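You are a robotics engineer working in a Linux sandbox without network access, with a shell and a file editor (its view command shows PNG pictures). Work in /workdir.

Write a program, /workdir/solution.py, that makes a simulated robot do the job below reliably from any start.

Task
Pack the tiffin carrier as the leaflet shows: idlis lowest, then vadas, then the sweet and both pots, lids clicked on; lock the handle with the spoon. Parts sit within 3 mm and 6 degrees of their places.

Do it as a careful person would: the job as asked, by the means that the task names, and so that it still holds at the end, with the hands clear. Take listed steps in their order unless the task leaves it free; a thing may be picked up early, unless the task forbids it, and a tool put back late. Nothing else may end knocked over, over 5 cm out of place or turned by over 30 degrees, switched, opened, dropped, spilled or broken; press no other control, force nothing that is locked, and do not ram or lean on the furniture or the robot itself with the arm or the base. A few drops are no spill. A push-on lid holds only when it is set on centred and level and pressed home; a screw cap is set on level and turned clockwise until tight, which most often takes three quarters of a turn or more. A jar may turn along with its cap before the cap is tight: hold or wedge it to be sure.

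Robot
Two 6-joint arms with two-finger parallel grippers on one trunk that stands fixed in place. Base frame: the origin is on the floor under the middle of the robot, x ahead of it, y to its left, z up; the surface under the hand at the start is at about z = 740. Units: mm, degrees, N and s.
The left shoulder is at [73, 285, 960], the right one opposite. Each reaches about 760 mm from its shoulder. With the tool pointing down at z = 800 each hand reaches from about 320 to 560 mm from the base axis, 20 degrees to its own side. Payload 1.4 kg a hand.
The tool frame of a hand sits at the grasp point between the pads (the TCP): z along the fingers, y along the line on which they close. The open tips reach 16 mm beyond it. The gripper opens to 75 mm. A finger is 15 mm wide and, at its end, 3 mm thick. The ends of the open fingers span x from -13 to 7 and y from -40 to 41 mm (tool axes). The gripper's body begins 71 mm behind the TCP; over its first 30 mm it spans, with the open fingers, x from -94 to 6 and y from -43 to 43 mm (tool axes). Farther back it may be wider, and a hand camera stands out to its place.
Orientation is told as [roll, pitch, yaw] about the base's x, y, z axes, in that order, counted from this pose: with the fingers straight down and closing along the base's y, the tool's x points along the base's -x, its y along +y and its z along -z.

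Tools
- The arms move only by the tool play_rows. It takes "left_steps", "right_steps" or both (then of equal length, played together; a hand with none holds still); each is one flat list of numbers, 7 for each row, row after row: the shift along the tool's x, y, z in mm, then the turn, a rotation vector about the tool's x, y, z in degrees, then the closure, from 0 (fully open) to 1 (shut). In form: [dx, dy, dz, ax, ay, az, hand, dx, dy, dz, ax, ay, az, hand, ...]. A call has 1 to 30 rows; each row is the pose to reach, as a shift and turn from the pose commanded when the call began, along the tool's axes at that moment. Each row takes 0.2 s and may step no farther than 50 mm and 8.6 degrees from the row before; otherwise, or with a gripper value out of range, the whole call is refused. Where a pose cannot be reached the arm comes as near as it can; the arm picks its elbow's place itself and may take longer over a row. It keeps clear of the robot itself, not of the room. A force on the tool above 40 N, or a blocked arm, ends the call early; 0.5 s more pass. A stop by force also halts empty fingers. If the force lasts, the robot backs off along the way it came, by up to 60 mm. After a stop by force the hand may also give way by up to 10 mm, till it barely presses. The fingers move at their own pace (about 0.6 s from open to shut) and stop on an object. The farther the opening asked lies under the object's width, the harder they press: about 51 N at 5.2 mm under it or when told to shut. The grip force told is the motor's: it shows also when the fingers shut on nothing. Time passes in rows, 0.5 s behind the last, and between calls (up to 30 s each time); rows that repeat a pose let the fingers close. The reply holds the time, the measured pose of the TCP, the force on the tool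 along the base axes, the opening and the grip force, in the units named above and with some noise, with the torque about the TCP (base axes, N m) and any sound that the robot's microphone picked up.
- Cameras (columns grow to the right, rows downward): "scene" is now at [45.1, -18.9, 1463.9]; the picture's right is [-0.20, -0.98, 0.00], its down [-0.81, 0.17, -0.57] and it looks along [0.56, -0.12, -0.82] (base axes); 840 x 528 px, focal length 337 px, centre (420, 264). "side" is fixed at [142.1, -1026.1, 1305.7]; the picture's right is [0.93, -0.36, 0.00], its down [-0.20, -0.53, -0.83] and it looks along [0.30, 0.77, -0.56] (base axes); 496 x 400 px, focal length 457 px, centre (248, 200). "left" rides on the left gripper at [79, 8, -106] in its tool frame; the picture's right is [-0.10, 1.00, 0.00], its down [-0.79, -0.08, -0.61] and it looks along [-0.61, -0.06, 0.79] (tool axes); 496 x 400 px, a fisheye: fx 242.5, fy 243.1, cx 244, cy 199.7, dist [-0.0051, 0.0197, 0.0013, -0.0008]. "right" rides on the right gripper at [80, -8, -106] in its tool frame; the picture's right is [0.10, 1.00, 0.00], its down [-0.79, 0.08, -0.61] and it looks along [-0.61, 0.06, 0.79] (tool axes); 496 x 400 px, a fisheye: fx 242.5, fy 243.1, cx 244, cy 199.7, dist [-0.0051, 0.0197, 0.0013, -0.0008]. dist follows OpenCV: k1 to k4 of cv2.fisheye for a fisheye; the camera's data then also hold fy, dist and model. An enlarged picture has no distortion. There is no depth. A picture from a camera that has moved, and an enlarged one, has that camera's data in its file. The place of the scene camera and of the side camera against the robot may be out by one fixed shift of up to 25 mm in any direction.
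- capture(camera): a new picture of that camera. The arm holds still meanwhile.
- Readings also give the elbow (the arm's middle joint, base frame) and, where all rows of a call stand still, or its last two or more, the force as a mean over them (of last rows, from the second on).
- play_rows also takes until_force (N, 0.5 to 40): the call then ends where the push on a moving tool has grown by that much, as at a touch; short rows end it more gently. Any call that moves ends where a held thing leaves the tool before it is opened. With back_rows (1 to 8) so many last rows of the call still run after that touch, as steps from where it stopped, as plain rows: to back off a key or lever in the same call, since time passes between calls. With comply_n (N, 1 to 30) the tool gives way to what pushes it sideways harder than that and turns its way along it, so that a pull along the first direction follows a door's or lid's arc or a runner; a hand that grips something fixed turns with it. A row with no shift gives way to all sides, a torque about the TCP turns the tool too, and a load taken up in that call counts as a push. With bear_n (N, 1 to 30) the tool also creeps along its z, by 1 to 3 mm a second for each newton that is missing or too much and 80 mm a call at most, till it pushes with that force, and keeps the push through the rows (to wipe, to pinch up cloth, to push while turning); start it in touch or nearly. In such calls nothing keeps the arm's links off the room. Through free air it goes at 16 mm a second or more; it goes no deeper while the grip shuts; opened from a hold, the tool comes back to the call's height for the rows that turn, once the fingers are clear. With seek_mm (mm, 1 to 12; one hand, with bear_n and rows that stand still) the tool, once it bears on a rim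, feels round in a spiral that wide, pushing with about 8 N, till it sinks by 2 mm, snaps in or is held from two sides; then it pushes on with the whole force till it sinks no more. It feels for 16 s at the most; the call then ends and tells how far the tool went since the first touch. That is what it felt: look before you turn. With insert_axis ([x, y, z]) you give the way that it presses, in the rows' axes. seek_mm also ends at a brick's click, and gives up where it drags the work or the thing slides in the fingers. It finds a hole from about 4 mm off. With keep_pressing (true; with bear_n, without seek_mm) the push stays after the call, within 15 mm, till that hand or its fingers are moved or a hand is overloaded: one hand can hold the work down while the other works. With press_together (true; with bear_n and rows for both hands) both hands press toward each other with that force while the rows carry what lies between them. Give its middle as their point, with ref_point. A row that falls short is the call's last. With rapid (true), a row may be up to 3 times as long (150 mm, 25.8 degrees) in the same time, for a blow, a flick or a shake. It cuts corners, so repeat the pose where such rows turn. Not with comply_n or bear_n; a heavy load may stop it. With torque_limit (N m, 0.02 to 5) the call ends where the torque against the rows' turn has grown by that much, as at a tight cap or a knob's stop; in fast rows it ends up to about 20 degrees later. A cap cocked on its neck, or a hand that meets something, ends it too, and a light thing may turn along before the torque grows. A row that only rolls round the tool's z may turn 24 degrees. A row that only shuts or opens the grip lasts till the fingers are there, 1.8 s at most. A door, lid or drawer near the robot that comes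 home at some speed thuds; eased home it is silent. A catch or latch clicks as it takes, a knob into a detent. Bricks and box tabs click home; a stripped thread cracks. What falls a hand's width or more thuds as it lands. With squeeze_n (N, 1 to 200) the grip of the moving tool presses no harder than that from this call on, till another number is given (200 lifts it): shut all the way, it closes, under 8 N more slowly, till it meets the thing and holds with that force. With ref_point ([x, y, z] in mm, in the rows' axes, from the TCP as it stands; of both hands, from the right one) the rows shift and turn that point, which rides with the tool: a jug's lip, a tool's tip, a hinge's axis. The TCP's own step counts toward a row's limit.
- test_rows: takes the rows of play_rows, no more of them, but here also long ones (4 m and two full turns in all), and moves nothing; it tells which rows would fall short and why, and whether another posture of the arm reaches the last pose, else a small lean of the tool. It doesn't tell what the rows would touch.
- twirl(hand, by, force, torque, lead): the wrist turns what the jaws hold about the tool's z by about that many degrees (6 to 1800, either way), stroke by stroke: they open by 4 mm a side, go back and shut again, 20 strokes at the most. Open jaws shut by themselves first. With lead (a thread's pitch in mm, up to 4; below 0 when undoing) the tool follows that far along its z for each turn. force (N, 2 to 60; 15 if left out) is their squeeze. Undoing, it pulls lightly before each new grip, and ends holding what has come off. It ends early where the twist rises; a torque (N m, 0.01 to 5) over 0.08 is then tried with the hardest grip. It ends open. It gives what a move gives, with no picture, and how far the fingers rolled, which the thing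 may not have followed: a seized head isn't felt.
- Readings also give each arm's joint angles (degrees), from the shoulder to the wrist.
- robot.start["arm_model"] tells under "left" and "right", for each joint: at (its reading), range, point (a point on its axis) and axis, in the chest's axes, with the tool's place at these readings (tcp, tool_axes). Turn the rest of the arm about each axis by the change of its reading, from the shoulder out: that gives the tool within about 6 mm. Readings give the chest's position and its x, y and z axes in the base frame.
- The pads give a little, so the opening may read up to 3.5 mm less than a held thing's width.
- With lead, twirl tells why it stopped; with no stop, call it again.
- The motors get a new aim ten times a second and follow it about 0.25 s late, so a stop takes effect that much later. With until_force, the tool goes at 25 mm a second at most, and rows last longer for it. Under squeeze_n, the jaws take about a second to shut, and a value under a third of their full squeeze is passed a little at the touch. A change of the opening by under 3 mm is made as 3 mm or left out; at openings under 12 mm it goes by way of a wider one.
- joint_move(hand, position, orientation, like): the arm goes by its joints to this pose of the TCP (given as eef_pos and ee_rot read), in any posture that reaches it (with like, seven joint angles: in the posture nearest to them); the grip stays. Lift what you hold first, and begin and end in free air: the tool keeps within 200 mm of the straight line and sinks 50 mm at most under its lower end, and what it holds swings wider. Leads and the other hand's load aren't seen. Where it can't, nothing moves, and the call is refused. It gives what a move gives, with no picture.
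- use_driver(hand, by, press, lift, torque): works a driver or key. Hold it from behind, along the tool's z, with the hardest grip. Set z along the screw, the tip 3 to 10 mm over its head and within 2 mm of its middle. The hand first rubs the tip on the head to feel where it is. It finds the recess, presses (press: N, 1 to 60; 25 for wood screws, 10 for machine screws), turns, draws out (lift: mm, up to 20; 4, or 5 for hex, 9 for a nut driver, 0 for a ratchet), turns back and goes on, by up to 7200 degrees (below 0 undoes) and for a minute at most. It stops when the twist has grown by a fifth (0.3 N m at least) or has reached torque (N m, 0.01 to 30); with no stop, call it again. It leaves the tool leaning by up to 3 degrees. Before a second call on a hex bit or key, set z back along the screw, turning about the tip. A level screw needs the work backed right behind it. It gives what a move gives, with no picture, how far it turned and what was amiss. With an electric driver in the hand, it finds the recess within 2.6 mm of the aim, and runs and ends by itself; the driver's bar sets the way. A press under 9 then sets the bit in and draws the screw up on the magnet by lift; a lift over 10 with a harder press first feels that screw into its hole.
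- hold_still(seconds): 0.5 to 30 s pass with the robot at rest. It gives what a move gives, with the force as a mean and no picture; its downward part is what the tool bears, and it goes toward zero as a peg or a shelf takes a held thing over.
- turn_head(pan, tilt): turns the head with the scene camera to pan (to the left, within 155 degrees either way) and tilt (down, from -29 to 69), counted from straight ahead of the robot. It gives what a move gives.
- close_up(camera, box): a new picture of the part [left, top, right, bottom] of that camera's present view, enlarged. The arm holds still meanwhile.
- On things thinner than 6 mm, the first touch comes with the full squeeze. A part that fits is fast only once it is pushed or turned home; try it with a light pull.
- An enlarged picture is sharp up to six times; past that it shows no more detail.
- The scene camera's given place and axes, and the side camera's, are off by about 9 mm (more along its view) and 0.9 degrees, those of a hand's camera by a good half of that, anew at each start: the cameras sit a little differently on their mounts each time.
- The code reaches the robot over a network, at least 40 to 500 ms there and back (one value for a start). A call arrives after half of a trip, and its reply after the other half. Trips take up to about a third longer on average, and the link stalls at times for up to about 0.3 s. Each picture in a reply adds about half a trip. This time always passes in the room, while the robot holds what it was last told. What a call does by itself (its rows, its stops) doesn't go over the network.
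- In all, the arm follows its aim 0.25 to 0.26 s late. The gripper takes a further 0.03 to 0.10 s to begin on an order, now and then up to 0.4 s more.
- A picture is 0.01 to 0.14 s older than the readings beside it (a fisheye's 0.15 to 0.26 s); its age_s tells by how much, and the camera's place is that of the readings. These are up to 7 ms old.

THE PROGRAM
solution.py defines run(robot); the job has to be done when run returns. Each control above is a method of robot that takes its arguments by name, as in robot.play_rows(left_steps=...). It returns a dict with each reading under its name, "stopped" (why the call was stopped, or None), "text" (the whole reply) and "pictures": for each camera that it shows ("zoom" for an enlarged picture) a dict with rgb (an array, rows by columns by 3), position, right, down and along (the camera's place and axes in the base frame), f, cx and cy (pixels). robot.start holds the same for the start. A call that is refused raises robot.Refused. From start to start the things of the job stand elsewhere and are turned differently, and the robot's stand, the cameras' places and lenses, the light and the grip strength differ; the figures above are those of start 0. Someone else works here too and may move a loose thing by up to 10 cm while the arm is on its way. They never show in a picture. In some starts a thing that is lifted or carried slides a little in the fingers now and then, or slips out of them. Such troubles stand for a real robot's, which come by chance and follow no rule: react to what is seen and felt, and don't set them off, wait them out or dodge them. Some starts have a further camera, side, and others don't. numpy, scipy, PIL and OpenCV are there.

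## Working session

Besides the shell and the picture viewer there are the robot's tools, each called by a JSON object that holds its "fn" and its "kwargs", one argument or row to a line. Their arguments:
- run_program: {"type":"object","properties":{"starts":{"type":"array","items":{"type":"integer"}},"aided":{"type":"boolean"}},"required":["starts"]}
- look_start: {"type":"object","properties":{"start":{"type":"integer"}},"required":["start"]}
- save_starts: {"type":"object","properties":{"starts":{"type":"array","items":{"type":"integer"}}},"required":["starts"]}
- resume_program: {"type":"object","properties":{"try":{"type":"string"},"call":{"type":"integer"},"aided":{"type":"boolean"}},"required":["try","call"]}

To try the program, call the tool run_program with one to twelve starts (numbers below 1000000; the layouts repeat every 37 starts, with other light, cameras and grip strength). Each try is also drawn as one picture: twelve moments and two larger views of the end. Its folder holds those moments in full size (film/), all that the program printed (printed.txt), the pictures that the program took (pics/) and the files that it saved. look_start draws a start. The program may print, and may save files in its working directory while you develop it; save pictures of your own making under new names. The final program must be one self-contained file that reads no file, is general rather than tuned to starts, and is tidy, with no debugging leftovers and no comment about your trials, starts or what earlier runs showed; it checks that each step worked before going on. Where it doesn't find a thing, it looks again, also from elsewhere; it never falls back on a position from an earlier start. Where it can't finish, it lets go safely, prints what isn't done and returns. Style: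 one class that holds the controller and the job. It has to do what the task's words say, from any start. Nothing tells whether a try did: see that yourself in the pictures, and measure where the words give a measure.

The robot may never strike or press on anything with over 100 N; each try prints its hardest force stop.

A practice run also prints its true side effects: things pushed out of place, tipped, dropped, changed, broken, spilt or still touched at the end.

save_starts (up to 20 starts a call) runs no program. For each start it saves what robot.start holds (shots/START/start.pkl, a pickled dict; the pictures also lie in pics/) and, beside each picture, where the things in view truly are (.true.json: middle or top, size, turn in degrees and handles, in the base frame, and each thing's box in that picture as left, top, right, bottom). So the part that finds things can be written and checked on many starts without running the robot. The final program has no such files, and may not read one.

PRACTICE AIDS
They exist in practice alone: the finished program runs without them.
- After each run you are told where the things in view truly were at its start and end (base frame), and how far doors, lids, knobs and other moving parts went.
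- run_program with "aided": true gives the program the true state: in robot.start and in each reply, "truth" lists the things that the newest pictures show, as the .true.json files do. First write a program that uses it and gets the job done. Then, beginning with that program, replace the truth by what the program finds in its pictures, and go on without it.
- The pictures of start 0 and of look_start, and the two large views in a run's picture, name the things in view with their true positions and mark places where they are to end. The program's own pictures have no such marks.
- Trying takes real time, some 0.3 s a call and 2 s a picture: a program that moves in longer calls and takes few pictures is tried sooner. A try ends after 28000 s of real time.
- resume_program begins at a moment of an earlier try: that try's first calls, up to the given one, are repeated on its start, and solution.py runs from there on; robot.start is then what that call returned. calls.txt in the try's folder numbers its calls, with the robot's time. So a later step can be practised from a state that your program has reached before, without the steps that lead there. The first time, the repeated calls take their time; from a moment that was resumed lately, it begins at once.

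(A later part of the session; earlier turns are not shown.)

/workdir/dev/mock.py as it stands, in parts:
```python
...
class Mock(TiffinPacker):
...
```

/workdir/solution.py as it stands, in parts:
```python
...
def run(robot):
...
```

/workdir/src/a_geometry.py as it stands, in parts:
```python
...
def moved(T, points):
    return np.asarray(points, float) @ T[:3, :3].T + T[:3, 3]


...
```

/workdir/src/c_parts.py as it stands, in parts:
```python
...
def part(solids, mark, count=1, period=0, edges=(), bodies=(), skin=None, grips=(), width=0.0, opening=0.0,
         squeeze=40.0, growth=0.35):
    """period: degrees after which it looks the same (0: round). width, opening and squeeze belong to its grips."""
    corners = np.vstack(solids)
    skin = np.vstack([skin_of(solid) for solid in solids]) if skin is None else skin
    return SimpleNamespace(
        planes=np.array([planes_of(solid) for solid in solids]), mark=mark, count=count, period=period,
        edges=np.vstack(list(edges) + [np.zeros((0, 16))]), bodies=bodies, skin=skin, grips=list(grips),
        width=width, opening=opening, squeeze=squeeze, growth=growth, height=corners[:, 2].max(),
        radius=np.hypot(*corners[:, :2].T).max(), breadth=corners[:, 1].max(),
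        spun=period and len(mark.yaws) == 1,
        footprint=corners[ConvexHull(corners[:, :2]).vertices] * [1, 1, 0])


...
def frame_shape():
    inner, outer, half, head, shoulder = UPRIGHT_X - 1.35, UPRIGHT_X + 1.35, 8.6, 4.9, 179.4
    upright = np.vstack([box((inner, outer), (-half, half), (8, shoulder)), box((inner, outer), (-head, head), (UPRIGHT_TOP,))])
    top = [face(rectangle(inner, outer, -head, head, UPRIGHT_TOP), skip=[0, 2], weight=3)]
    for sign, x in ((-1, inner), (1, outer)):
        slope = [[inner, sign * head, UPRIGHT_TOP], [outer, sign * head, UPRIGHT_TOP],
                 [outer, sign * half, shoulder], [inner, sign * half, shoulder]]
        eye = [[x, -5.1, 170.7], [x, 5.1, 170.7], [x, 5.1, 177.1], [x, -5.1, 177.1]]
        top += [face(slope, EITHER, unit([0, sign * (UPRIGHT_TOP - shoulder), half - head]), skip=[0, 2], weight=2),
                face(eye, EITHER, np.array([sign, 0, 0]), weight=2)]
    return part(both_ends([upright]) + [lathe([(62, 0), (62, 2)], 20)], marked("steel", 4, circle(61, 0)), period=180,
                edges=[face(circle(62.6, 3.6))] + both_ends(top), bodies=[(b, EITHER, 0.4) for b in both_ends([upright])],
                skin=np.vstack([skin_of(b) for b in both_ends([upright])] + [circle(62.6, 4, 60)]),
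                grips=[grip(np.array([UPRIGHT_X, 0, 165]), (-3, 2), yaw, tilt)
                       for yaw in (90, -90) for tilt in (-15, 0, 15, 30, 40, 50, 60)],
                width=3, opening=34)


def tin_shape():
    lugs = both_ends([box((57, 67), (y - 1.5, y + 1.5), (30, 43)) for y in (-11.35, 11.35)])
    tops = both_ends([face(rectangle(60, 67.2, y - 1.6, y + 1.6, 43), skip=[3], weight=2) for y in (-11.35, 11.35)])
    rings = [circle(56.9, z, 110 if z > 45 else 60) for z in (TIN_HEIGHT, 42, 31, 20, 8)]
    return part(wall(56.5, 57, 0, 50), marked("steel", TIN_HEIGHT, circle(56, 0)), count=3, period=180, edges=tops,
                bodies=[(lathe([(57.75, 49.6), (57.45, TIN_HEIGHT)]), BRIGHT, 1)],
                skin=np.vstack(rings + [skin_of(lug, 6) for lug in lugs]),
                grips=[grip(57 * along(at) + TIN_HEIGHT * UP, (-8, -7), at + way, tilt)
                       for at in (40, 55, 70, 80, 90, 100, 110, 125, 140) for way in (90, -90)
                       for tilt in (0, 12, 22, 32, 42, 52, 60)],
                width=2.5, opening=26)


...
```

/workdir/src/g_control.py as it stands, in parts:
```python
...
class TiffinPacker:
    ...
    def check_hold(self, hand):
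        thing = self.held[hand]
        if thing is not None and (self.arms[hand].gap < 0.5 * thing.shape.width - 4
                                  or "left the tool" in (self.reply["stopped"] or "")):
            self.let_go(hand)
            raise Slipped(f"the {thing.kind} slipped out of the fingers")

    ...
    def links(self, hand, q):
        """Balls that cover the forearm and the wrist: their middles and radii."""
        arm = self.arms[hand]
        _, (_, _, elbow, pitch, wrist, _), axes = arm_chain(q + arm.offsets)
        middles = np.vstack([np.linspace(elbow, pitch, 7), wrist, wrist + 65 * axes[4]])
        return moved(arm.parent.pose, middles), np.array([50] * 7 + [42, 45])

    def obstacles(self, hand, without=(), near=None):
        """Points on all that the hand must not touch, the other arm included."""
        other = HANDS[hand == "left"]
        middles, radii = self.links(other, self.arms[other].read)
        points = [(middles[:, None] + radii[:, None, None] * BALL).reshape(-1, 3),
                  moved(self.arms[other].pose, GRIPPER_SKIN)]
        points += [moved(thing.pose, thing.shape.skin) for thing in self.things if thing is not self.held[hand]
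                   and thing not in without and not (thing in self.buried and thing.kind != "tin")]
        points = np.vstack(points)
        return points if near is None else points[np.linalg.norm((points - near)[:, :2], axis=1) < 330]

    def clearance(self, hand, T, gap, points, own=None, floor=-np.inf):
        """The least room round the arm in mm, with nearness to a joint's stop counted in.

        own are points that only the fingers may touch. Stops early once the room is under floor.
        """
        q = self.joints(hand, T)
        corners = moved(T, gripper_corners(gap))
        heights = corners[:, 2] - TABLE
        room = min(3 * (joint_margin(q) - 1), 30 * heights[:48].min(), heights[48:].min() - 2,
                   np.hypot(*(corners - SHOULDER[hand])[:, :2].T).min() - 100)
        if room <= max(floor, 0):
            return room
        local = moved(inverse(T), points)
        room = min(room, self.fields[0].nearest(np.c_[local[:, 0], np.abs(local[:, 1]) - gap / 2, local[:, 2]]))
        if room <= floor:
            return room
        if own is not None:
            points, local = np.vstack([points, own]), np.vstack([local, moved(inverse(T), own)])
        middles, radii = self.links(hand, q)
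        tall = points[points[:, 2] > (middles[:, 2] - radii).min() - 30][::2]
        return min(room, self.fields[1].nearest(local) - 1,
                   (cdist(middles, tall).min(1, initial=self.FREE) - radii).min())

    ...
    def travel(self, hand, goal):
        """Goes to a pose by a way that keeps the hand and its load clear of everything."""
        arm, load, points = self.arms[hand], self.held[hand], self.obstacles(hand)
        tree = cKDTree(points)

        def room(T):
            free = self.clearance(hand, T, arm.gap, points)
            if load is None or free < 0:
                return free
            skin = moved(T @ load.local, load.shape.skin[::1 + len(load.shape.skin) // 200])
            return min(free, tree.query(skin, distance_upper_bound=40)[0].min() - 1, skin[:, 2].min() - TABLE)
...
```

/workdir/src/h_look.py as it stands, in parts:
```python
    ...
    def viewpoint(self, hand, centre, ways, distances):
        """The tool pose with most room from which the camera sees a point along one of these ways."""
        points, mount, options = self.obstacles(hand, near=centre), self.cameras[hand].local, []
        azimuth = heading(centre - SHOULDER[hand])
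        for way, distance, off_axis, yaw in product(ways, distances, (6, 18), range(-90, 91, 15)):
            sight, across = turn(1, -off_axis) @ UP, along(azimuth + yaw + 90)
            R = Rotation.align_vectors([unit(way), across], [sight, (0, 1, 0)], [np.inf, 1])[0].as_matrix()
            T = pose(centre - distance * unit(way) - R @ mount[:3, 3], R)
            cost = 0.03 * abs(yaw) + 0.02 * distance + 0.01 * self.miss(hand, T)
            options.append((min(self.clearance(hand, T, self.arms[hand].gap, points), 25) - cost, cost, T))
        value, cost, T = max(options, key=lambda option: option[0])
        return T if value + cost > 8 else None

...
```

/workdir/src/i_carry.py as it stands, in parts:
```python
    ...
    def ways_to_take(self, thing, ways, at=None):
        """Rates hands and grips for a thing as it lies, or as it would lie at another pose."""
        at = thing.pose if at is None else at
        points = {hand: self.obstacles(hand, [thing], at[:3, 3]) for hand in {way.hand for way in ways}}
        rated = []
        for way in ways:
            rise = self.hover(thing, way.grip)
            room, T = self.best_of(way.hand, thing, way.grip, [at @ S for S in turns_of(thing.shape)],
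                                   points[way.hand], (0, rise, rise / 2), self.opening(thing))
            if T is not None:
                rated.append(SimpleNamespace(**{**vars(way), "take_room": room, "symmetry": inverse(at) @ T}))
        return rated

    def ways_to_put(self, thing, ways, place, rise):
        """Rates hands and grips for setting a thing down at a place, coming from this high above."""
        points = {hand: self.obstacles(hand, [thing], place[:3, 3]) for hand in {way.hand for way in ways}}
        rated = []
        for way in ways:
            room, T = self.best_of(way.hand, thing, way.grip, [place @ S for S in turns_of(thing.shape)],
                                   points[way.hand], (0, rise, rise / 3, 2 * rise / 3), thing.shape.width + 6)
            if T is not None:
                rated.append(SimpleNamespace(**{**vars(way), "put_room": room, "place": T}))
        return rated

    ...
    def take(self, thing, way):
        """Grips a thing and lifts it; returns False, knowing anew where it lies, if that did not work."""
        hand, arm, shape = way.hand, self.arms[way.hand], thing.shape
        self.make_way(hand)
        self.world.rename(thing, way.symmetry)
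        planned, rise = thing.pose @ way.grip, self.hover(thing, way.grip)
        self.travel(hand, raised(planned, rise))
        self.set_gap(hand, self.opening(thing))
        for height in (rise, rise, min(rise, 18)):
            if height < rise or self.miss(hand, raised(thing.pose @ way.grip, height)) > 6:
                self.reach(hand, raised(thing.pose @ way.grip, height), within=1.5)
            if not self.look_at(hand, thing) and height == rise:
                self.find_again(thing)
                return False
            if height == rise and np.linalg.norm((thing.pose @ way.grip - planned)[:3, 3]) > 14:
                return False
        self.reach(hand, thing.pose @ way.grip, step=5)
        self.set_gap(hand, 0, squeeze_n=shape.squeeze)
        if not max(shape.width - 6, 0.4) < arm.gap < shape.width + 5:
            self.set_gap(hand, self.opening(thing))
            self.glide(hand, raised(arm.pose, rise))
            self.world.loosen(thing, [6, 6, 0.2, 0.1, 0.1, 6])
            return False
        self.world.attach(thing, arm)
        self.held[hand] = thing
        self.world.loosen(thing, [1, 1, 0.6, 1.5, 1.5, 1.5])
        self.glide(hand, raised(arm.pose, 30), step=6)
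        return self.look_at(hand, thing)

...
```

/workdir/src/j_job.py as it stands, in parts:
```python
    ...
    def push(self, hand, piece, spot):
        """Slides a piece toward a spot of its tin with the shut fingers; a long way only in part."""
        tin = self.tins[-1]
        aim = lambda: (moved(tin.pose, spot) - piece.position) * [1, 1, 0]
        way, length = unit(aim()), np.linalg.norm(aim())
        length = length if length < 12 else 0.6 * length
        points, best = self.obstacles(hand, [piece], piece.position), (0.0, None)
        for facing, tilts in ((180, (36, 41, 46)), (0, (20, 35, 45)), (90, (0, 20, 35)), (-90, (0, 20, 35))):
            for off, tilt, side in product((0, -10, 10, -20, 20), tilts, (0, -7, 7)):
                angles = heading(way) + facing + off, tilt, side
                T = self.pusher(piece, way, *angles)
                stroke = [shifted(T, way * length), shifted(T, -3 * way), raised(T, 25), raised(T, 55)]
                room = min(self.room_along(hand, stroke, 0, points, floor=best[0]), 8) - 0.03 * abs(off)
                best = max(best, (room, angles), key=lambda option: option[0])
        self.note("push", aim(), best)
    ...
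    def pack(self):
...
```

```bash
cd /workdir; python - <<'EOF'
p='src/g_control.py'; s=open(p).read()
i=s.index('    def obstacles'); j=s.index('    def clearance')
s=s[:i]+'''    def things_skin(self, without=(), near=None):
        """Points on the things that stand about."""
        points = np.vstack([moved(thing.pose, thing.shape.skin) for thing in self.things
                            if thing not in without and thing not in self.held.values()
                            and (thing not in self.buried or thing.kind == "tin")])
        return points if near is None else points[np.linalg.norm((points - near)[:, :2], axis=1) < 330]

    def obstacles(self, hand):
        """Points on all that the hand must not touch, the other arm and its load included."""
        other = HANDS[hand == "left"]
        middles, radii = self.links(other, self.arms[other].read)
        load = self.held[other]
        return np.vstack([self.things_skin(), (middles[:, None] + radii[:, None, None] * BALL).reshape(-1, 3),
                          moved(self.arms[other].pose, GRIPPER_SKIN)] + ([moved(load.pose, load.shape.skin)] if load else []))

'''+s[j:]
s=s.replace("self.arms[hand].gap < 0.5 * thing.shape.width - 4","self.arms[hand].gap < thing.shape.least_gap - 1")
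open(p,'w').write(s)
p='src/i_carry.py'; s=open(p).read()
s=s.replace("points = {hand: self.obstacles(hand, [thing], at[:3, 3]) for hand in {way.hand for way in ways}}\n        rated = []","points, rated = self.things_skin([thing], at[:3, 3]), []")
s=s.replace("points = {hand: self.obstacles(hand, [thing], place[:3, 3]) for hand in {way.hand for way in ways}}\n        rated = []","points, rated = self.things_skin([thing], place[:3, 3]), []").replace("points[way.hand]","points")
s=s.replace("if not max(shape.width - 6, 0.4) < arm.gap < shape.width + 5:","if not shape.least_gap < arm.gap < shape.width + 5:")
open(p,'w').write(s)
p='src/h_look.py'; s=open(p).read()
s=s.replace("self.obstacles(hand, near=centre)","self.obstacles(hand)")
open(p,'w').write(s)
p='src/j_job.py'; s=open(p).read()
s=s.replace("self.obstacles(hand, [piece], piece.position)","self.things_skin([piece], piece.position)")
open(p,'w').write(s)
p='src/c_parts.py'; s=open(p).read()
s=s.replace("squeeze=40.0, growth=0.35):","least_gap=None, squeeze=40.0, growth=0.35):").replace("width=width, opening=opening,","width=width, least_gap=width - 7 if least_gap is None else least_gap, opening=opening,\n       ")
s=s.replace('''for yaw in (90, -90) for tilt in (-15, 0, 15, 30, 40, 50, 60)],
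                width=3, opening=34)''','''for yaw in (90, -90, 0, 180) for tilt in (0, 15, 30, 42, 54)],
                width=17, least_gap=-1, opening=42)''').replace("width=2.5, opening=26)","width=3, least_gap=-1, opening=26)")
open(p,'w').write(s)
EOF
cat > /tmp/p.py <<'EOF'
__name__='x'; exec(open('/workdir/dev/mock.py').read())
import cProfile,pstats
J=Mock(0,1); J.w=0
def f():
    try: J.pack()
    except Trouble as e: print(e)
cProfile.run('f()','/tmp/prof'); print(' '.join(J.log)); pstats.Stats('/tmp/prof').sort_stats('cumtime').print_stats('all_0',16)
EOF
(python /tmp/p.py 2>&1 | grep -v '^$' | cut -c1-900 > /tmp/a.txt &  python dev/mock.py 9 11 > /tmp/b.txt 2>&1; wait); cat /tmp/a.txt /tmp/b.txt | cut -c1-900
```

```text
Traceback (most recent call last):
  File "/tmp/p.py", line 7, in <module>
    cProfile.run('f()','/tmp/prof'); print(' '.join(J.log)); pstats.Stats('/tmp/prof').sort_stats('cumtime').print_stats('all_0',16)
    ~~~~~~~~~~~~^^^^^^^^^^^^^^^^^^^
  File "<string>", line 1, in <module>
  File "/tmp/p.py", line 5, in f
    try: J.pack()
         ~~~~~~^^
  File "/tmp/all_0.py", line 1642, in pack
    self.park(hand)
    ~~~~~~~~~^^^^^^
  File "/tmp/all_0.py", line 1078, in park
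    self.travel(hand, arm.parent.pose @ arm_chain(self.PARKED[hand] + arm.offsets)[0])
    ~~~~~~~~~~~^^^^^^^^^^^^^^^^^^^^^^^^^^^^^^^^^^^^^^^^^^^^^^^^^^^^^^^^^^^^^^^^^^^^^^^
  File "/tmp/all_0.py", line 1043, in travel
    arm, load, points = self.arms[hand], self.held[hand], self.obstacles(hand)
                                                          ~~~~~~~~~~~~~~^^^^^^
  File "/tmp/all_0.py", line 984, in obstacles
    return np.vstack([self.things_skin(), (middles[:, None] + radii[:, None, None] * BALL).reshape(-1, 3),
                      ~~~~~~~~~~~~~~~~^^
  File "/tmp/all_0.py", line 974, in things_skin
    points = np.vstack([moved(thing.pose, thing.shape.skin) for thing in self.things
ValueError: need at least one array to concatenate
Traceback (most recent call last):
  File "/workdir/dev/mock.py", line 34, in <module>
    try: J.pack()
         ~~~~~~^^
  File "/tmp/all_0.py", line 1642, in pack
    self.park(hand)
    ~~~~~~~~~^^^^^^
  File "/tmp/all_0.py", line 1078, in park
    self.travel(hand, arm.parent.pose @ arm_chain(self.PARKED[hand] + arm.offsets)[0])
    ~~~~~~~~~~~^^^^^^^^^^^^^^^^^^^^^^^^^^^^^^^^^^^^^^^^^^^^^^^^^^^^^^^^^^^^^^^^^^^^^^^
  File "/tmp/all_0.py", line 1043, in travel
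    arm, load, points = self.arms[hand], self.held[hand], self.obstacles(hand)
                                                          ~~~~~~~~~~~~~~^^^^^^
  File "/tmp/all_0.py", line 984, in obstacles
    return np.vstack([self.things_skin(), (middles[:, None] + radii[:, None, None] * BALL).reshape(-1, 3),
                      ~~~~~~~~~~~~~~~~^^
  File "/tmp/all_0.py", line 974, in things_skin
    points = np.vstack([moved(thing.pose, thing.shape.skin) for thing in self.things
ValueError: need at least one array to concatenate
```

```bash
cd /workdir; wc -l src/*; python - <<'EOF'
p='src/g_control.py'; s=open(p).read()
s=s.replace('''        points = np.vstack([moved(thing.pose, thing.shape.skin) for thing in self.things
                            if thing not in without and thing not in self.held.values()
                            and (thing not in self.buried or thing.kind == "tin")])''','''        points = np.vstack([np.zeros((0, 3))] + [
            moved(thing.pose, thing.shape.skin) for thing in self.things if thing not in without
            and thing not in self.held.values() and (thing not in self.buried or thing.kind == "tin")])''')
open(p,'w').write(s)
EOF
(python /tmp/p.py 2>&1 | grep -v '^$' | cut -c1-900 > /tmp/a.txt &  python dev/mock.py 9 11 > /tmp/b.txt 2>&1; wait); cat /tmp/a.txt /tmp/b.txt | cut -c1-900 | tail -32
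```

```text
  188 src/a_geometry.py
  138 src/b_shapes.py
  134 src/c_parts.py
  158 src/d_match.py
   98 src/e_survey.py
  124 src/f_world.py
  242 src/g_control.py
  193 src/h_look.py
  166 src/i_carry.py
  212 src/j_job.py
 1653 total
frame:r15/0(39,39) >[450,-120,-125] tin:l32/0(39,39) >[600,0,0] tin:r52/0(10,17) idli:l32/8(16,5) p4 p8 p7 idli:l32/-8(18,5) p4 p8 p7 idli:l44/0(17,6) tin:r12/0(25,17) vada:l32/8(16,6) p3 p8 p7 vada:l32/-8(16,5) p3 p8 p7 vada:l44/0(16,6) tin:l32/0(39,19) laddoo:r44/0(19,8) pot:r44/0(15,7) pot:r10/0(20,1)
Sat Dec 26 21:22:21 2026    /tmp/prof
         16666927 function calls (16581372 primitive calls) in 116.216 seconds
   Ordered by: cumulative time
   List reduced from 325 to 119 due to restriction <'all_0'>
   List reduced from 119 to 16 due to restriction <16>
   ncalls  tottime  percall  cumtime  percall filename:lineno(function)
        1    0.000    0.000  116.216  116.216 /tmp/all_0.py:1639(pack)
    49150    6.143    0.000   85.712    0.002 /tmp/all_0.py:987(clearance)
        6    0.001    0.000   59.008    9.835 /tmp/all_0.py:1626(put_cake)
       24    0.006    0.000   39.521    1.647 /tmp/all_0.py:1544(inspect)
       13    0.003    0.000   34.648    2.665 /tmp/all_0.py:1366(fetch)
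        9    0.002    0.000   33.949    3.772 /tmp/all_0.py:1556(set_in)
       24    4.085    0.170   33.729    1.405 /tmp/all_0.py:1248(viewpoint)
       21    0.000    0.000   33.526    1.596 /tmp/all_0.py:1576(check_tin)
    54467   12.307    0.000   32.464    0.001 /tmp/all_0.py:318(nearest)
    16763    0.109    0.000   27.432    0.002 /tmp/all_0.py:1010(room_along)
       72    0.472    0.007   26.371    0.366 /tmp/all_0.py:1041(travel)
     1810    0.282    0.000   25.551    0.014 /tmp/all_0.py:1287(best_of)
       15    0.105    0.007   23.621    1.575 /tmp/all_0.py:1314(ways_to_put)
        1    0.000    0.000   23.313   23.313 /tmp/all_0.py:1473(set_up_frame)
        1    0.194    0.194   22.495   22.495 /tmp/all_0.py:1449(frame_spot)
    22785    0.283    0.000   21.034    0.001 /tmp/all_0.py:1459(<genexpr>)
9 104s rows 1645 frame:r54/0(39,39) >[400,20,-117] tin:l52/0(9,17) idli:l26/8(15,5) p3 p8 p7 idli:l32/-8(15,5) p3 p8 p7 idli:l44/0(20,6) tin:r22/0(39,14) vada:l38/8(7,6) p4 p8 p7 vada:l26/-8(16,6) p4 p8 p7 vada:l44/0(19,6) TROUBLE the tin is out of reach @stack_tin/fetch/move_aside/pull_nearer
11 73s rows 2011 frame:r15/0(39,39) >[460,-110,-136] tin:r22/0(39,14) idli:l32/8(15,6) p4 p8 p7 idli:l32/-8(15,5) p3 p8 p7 idli:l44/0(15,6) tin:l52/0(16,15) vada:l32/8(12,6) p3 p8 p7 vada:l32/-8(15,5) p4 p8 p7 vada:l44/0(15,6) tin:l42/0(33,19) laddoo:l44/0(20,8) pot:r44/0(26,7) pot:r32/0(30,17) >[580,-160,50] pot:r0/0(18,2) TROUBLE no clear way for the right arm @set_in/fetch/take/take/travel
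```

```bash
cd /workdir; ls; wc -l src/*.py; cat src/a_geometry.py src/b_shapes.py
```

```text
dev
mont.py
old
pics
runs
shots
solution.py
src
start0
  188 src/a_geometry.py
  138 src/b_shapes.py
  134 src/c_parts.py
  158 src/d_match.py
   98 src/e_survey.py
  124 src/f_world.py
  242 src/g_control.py
  193 src/h_look.py
  166 src/i_carry.py
  212 src/j_job.py
 1653 total
"""Packs a three-tier tiffin carrier with two arms, in the order of its leaflet."""
from functools import lru_cache
from itertools import product
from types import SimpleNamespace

import cv2
import numpy as np
from scipy import ndimage
from scipy.spatial import ConvexHull, cKDTree
from scipy.spatial.distance import cdist
from scipy.spatial.transform import Rotation

cv2.setNumThreads(1)

DEG = np.pi / 180
UP = np.array([0.0, 0.0, 1.0])


# ---------------------------------------------------------------- rigid motions (mm, degrees)

def turn(axis, angle):
    """Rotation matrix about coordinate axis 0, 1 or 2."""
    i, j = (axis + 1) % 3, (axis + 2) % 3
    R = np.eye(3)
    R[i, i] = R[j, j] = np.cos(angle * DEG)
    R[j, i] = np.sin(angle * DEG)
    R[i, j] = -R[j, i]
    return R


def pose(position=(0, 0, 0), rotation=None, yaw=0.0):
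    T = np.eye(4)
    T[:3, :3] = turn(2, yaw) if rotation is None else rotation
    T[:3, 3] = position
    return T


def inverse(T):
    return pose(-T[:3, :3].T @ T[:3, 3], T[:3, :3].T)


def moved(T, points):
    return np.asarray(points, float) @ T[:3, :3].T + T[:3, 3]


def shifted(T, by):
    return pose(T[:3, 3] + by, T[:3, :3])


def from_vector(v):
    return pose(v[:3], cv2.Rodrigues(np.asarray(v[3:6], float) * DEG)[0])


def to_vector(T):
    return np.r_[T[:3, 3], Rotation.from_matrix(T[:3, :3]).as_rotvec(degrees=True)]


def twists(T):
    """Columns: what small shifts and turns along T's own axes are in the outer frame."""
    R, (x, y, z) = T[:3, :3], T[:3, 3]
    A = np.zeros((6, 6))
    A[:3, :3] = A[3:, 3:] = R
    A[:3, 3:] = np.array([[0, -z, y], [z, 0, -x], [-y, x, 0]]) @ R * DEG
    return A


def unit(v):
    v = np.asarray(v, float)
    return v / np.maximum(np.linalg.norm(v, axis=-1, keepdims=True), 1e-9)


def heading(v):
    return np.arctan2(v[1], v[0]) / DEG


def along(angle):
    return np.array([np.cos(angle * DEG), np.sin(angle * DEG), 0.0])


def wrap(angle, period=360.0):
    return (angle + period / 2) % period - period / 2


def lean(T):
    return np.arccos(np.clip(T[2, 2], -1, 1)) / DEG


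# ---------------------------------------------------------------- an arm, counted from its shoulder

HANDS = ("left", "right")
SHOULDER = {"left": np.array([60.0, 300.0, 960.0]), "right": np.array([60.0, -300.0, 960.0])}
SHOULDER_OUT, UPPER_ARM, FOREARM, WRIST_LINK, FOREARM_BEND = 20.0, 264.0, 252.25, 74.0, 13.76
WRIST_TO_TCP = np.array([44.0, 0.0, 166.3])
TOOL_DOWN = np.diag([-1.0, 1.0, -1.0])
FULL_GAP = 75.0
# Joints: swing, shoulder, elbow, wrist pitch, wrist side tilt, roll.
JOINT_LOW = np.array([-140.0, -88.0, FOREARM_BEND + 4, -88.0, -88.0, -118.0])
JOINT_HIGH = np.array([140.0, 118.0, 175.0, 88.0, 88.0, 118.0])


def arm_chain(q):
    """The tool's pose, a point on each joint's axis, and the axes."""
    out, side = along(q[0]), along(q[0] + 90)
    rises = np.array([90 - q[1], 90 + FOREARM_BEND - q[1] - q[2], 90 - q[1] - q[2] - q[3]]) * DEG
    points = [0 * out, SHOULDER_OUT * out]
    for length, rise in zip((UPPER_ARM, FOREARM, WRIST_LINK), rises):
        points.append(points[-1] + length * (np.cos(rise) * out + np.sin(rise) * UP))
    link = turn(2, q[0]) @ turn(1, q[1] + q[2] + q[3] - 180)
    R = link @ turn(0, q[4]) @ TOOL_DOWN @ turn(2, q[5])
    return (pose(points[-1] + R @ WRIST_TO_TCP, R), np.array(points + points[-1:]),
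            np.array([UP, side, side, side, link[:, 0], R[:, 2]]))


def joints_for(T):
    """Joint angles for a tool pose; beyond reach the elbow's angle comes out below its range."""
    wrist = T[:3, 3] - T[:3, :3] @ WRIST_TO_TCP
    swing = heading(wrist)
    R = turn(2, -swing) @ T[:3, :3]
    tilt, side = np.arctan2(R[0, 2], -R[2, 2]) / DEG, np.arcsin(np.clip(R[1, 2], -1, 1)) / DEG
    roll = heading((turn(1, -tilt) @ turn(0, side) @ TOOL_DOWN).T @ R[:, 0])
    out = np.hypot(*wrist[:2]) - SHOULDER_OUT - WRIST_LINK * np.sin(tilt * DEG)
    up = wrist[2] + WRIST_LINK * np.cos(tilt * DEG)
    cosine = (out ** 2 + up ** 2 - UPPER_ARM ** 2 - FOREARM ** 2) / (2 * UPPER_ARM * FOREARM)
    bend = np.arccos(np.clip(cosine, -1, 1))
    shoulder = 90 - (np.arctan2(up, out) + np.arctan2(
        FOREARM * np.sin(bend), UPPER_ARM + FOREARM * np.cos(bend))) / DEG
    elbow = bend / DEG + FOREARM_BEND
    return np.array([swing, shoulder, elbow, 180 - tilt - shoulder - elbow, side, roll])


def joint_margin(q):
    return min((q - JOINT_LOW).min(), (JOINT_HIGH - q).min())


def aimed(yaw, tilt, side=0.0):
    """Tool axes: the fingers tilted from straight down toward the heading yaw, and sideways."""
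    return turn(2, yaw) @ turn(1, -tilt) @ turn(0, side) @ TOOL_DOWN


def to_polar(T):
    """A tool pose as azimuth, radius, height, yaw against the azimuth, tilt and side tilt."""
    R, azimuth = T[:3, :3] @ TOOL_DOWN, heading(T[:3, 3])
    return np.array([azimuth, np.hypot(*T[:2, 3]), T[2, 3], wrap(heading(R[:, 0]) - azimuth),
                     np.arcsin(R[2, 0]) / DEG, np.arctan2(R[2, 1], R[2, 2]) / DEG])


def from_polar(v):
    return pose(v[1] * along(v[0]) + v[2] * UP, aimed(v[0] + v[3], v[4], v[5]))


def steps_between(A, B, shift, angle):
    """How many steps of at most this shift and angle lead from one pose to another."""
    way = to_vector(inverse(A) @ B)
    return int(np.ceil(max(np.linalg.norm(way[:3]) / shift, np.linalg.norm(way[3:]) / angle, 1e-3)))


def blend(A, B, share):
    way = to_vector(inverse(A) @ B)
    return A @ from_vector(share * way)


# ---------------------------------------------------------------- cameras

def camera_pose(picture):
    return pose(picture["position"], np.c_[picture["right"], picture["down"], picture["along"]])


def project(lens, points):
    """Pixels of points given in the camera's axes."""
    p = np.atleast_2d(points)
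    if lens.get("model") == "fisheye":
        radius = np.maximum(np.hypot(p[:, 0], p[:, 1]), 1e-9)
        angle = np.arctan2(radius, p[:, 2])
        scale = angle * np.polyval(np.r_[lens["dist"][::-1], 1], angle ** 2) / radius
    else:
        scale = 1 / np.maximum(p[:, 2], 1e-3)
    return p[:, :2] * scale[:, None] * [lens["f"], lens.get("fy", lens["f"])] + [lens["cx"], lens["cy"]]


def ray_through(lens, pixel):
    """The way to a pixel of a picture without distortion, in the camera's axes."""
    return np.r_[(np.asarray(pixel) - [lens["cx"], lens["cy"]]) / lens["f"], 1]


def sample(image, pixels):
    """Bilinear look-up at an (n, m, 2) array of pixel positions."""
    return cv2.remap(image, (pixels - 0.5).astype(np.float32), None, cv2.INTER_LINEAR,
                     borderMode=cv2.BORDER_REPLICATE)


# ---------------------------------------------------------------- shapes
# A part's origin lies under its middle. Its outline is what the cameras match: fixed edges, and
# convex "bodies" whose silhouette depends on the view. Its solids are what hides and collides.

# Colour directions in which a thing stands out against what lies round it.
BRIGHT, DARK, BLUE, ORANGE, YELLOW, EITHER = map(np.array, (
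    (0.1, 0.4, 0.5), (-0.6, -0.3, -0.1), (-0.6, 0.0, 0.6), (0.8, -0.5, -0.3), (0.5, 0.6, -0.6), (0.0, 0.0, 0.0)))


def circle(radius, z, count=40, centre=(0, 0), stretch=1.0):
    angles = np.arange(count) * 2 * np.pi / count
    return np.c_[centre[0] + stretch * radius * np.cos(angles), centre[1] + radius * np.sin(angles),
                 np.full(count, float(z))]


def lathe(profile, count=40):
    return np.vstack([circle(radius, z, count) for radius, z in profile])


def cushion(radius, height, shoulder):
    """Profile of a round cake; shoulder is the share of the radius that curves."""
    angles = np.linspace(-1, 1, 13) * np.pi / 2
    return list(zip(radius * (1 - shoulder + shoulder * np.cos(angles)), height / 2 * (1 + np.sin(angles))))


def box(xs, ys, zs):
    return np.array(list(product(xs, ys, zs)), float)


def rectangle(x0, x1, y0, y1, z):
    return np.array([[x0, y0, z], [x1, y0, z], [x1, y1, z], [x0, y1, z]], float)


def face(corners, tone=BRIGHT, normal=UP, hole=False, skip=(), weight=1.0):
    """Edges round a flat convex face, as rows: start, end, outward, facing, tone, weight."""
    corners = np.asarray(corners, float)
    ends = np.roll(corners, -1, axis=0)
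    outward = unit(np.cross(ends - corners, normal))
    outward *= np.sign(((corners - corners.mean(0)) * outward).sum(1))[:, None] * (-1 if hole else 1)
    rows = np.c_[corners, ends, outward, np.tile(np.r_[normal, tone, weight], (len(corners), 1))]
    return np.delete(rows, list(skip), axis=0)


def half_turned(rows):
    """Points or edges, turned by half a turn about z."""
    signs = np.r_[np.tile([-1, -1, 1], 4), 1, 1, 1, 1]
    return rows * signs[:rows.shape[1]]


def both_ends(items):
    return items + [half_turned(item) for item in items]


def wall(inner, outer, z0, z1, count=20):
    rings = [circle(r, z, count) for r in (inner, outer) for z in (z0, z1)]
    return [np.array([ring[(i + k) % count] for ring in rings for k in (0, 1)]) for i in range(count)]


def planes_of(corners, count=22):
    """A convex solid as a fixed number of half-spaces."""
    planes = np.unique(ConvexHull(corners).equations.round(3), axis=0)
    return np.resize(planes, (max(count, len(planes)), 4))


def skin_of(corners, step=4.0):
    """Points all over a convex solid's surface."""
    points = []
    for a, b, c in corners[ConvexHull(corners).simplices]:
        n = int(max(np.linalg.norm(b - a), np.linalg.norm(c - a), np.linalg.norm(c - b)) / step) + 1
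        u, v = np.tril_indices(n + 1)
        points.append(a + np.outer(u - v, b - a) / n + np.outer(v, c - a) / n)
    points = np.vstack([corners] + points)
    return points[np.unique((points / (0.6 * step)).round(), axis=0, return_index=True)[1]]


def moved_planes(T, planes):
    normals = planes[..., :3] @ T[:3, :3].T
    return np.concatenate([normals, (planes[..., 3] - normals @ T[:3, 3])[..., None]], -1)


# ---------------------------------------------------------------- the gripper, in the tool's axes
# One finger is given with its pad at y = 0; the other is its mirror image.

FINGER_SECTIONS = [box((back, 6.5), (0, thick), (z,)) for z, back, thick in (
    (16, -5.4, 2.8), (-11.6, -28.8, 7.6), (-26, -41, 13.6), (-40, -57, 19.5), (-50, -95, 22.5), (-68, -95, 24))]
FINGER = [np.vstack(pair) for pair in zip(FINGER_SECTIONS, FINGER_SECTIONS[1:])]
PALM = [box((-94, 6), (-43, 43), (-68, -84)), box((-94, -72), (-20, 20), (-83, -105)),
        np.vstack([circle(29, z, 12, (-44, 0)) for z in (-83, -205)])]
CAMERA_ARM = [box((-16, 75), (-12, 12), (-125, -108)), box((68, 106), (-22, 22), (-136, -98))]
FINGER_PLANES, PALM_PLANES = (np.array([planes_of(solid) for solid in solids]) for solids in (FINGER, PALM))
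MIRROR = np.array([1, -1, 1])


def gripper_planes(gap):
    finger = moved_planes(pose((0, gap / 2, 0)), FINGER_PLANES)
    return np.concatenate([finger, finger * np.r_[MIRROR, 1], PALM_PLANES])


def gripper_corners(gap):
    finger = np.vstack(FINGER_SECTIONS) + [0, gap / 2, 0]
    return np.vstack([finger, finger * MIRROR] + PALM + CAMERA_ARM)


def finger_outline(gap):
    """The edges of the fingers that their own camera sees sharply."""
    tip, knee, root = [5.25, 2.79, 14.04], [5.31, 7.64, -13.2], [5.19, 22.3, -48.17]
    pad, corner, back = [4.47, 0.25, 14.84], [-8.26, -0.28, 11.44], [-42.4, 1.54, -26.94]
    rows = np.array([np.r_[a, b, outward, 0, 0, 0, DARK, 1] for a, b, outward in (
        (tip, knee, (0, 1, 0)), (knee, root, (0, 1, 0)), (pad, corner, (0, -1, 0)), (corner, back, (0, -1, 0)),
        (tip, pad, UP))])
    rows[:, [1, 4]] += gap / 2
    return SimpleNamespace(edges=np.vstack([rows, rows * np.r_[np.tile(MIRROR, 4), 1, 1, 1, 1]]), bodies=[], growth=0.1)


class DistanceField:
    """How far points are from a set of convex solids, up to a range."""
    RANGE = 40.0

    def __init__(self, solids, step):
        corners = np.vstack(solids)
        self.low, self.high, self.step = corners.min(0) - self.RANGE, corners.max(0) + self.RANGE, step
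        grid = np.stack(np.meshgrid(*map(np.arange, self.low, self.high + step, [step] * 3), indexing="ij"), -1)
        planes = np.array([planes_of(solid) for solid in solids])
        flat = np.array([(planes[..., :3] @ layer.reshape(-1, 3).T + planes[..., 3:]).max(1).min(0)
                         for layer in grid]).reshape(grid.shape[:3])
        self.values = np.where(flat > 0, np.maximum(flat, (ndimage.distance_transform_edt(flat > 0) - 1) * step), flat)

    def nearest(self, points):
        points = points[((points > self.low) & (points < self.high)).all(1)]
        return ndimage.map_coordinates(self.values, ((points - self.low) / self.step).T, order=1).min(initial=self.RANGE)


GRIPPER_SKIN = np.vstack([skin_of(solid, 12) for solid in PALM + CAMERA_ARM + [
    np.vstack(FINGER_SECTIONS[::3]) * [1, side, 1] + [0, side * FULL_GAP / 4, 0] for side in (-1, 1)]])
BALL = unit([point for point in box(*[np.linspace(-1, 1, 5)] * 3) if np.abs(point).max() == 1])
FINGERTIPS = np.vstack([skin_of(FINGER[0], 1.5) * side for side in (1, MIRROR)])
```

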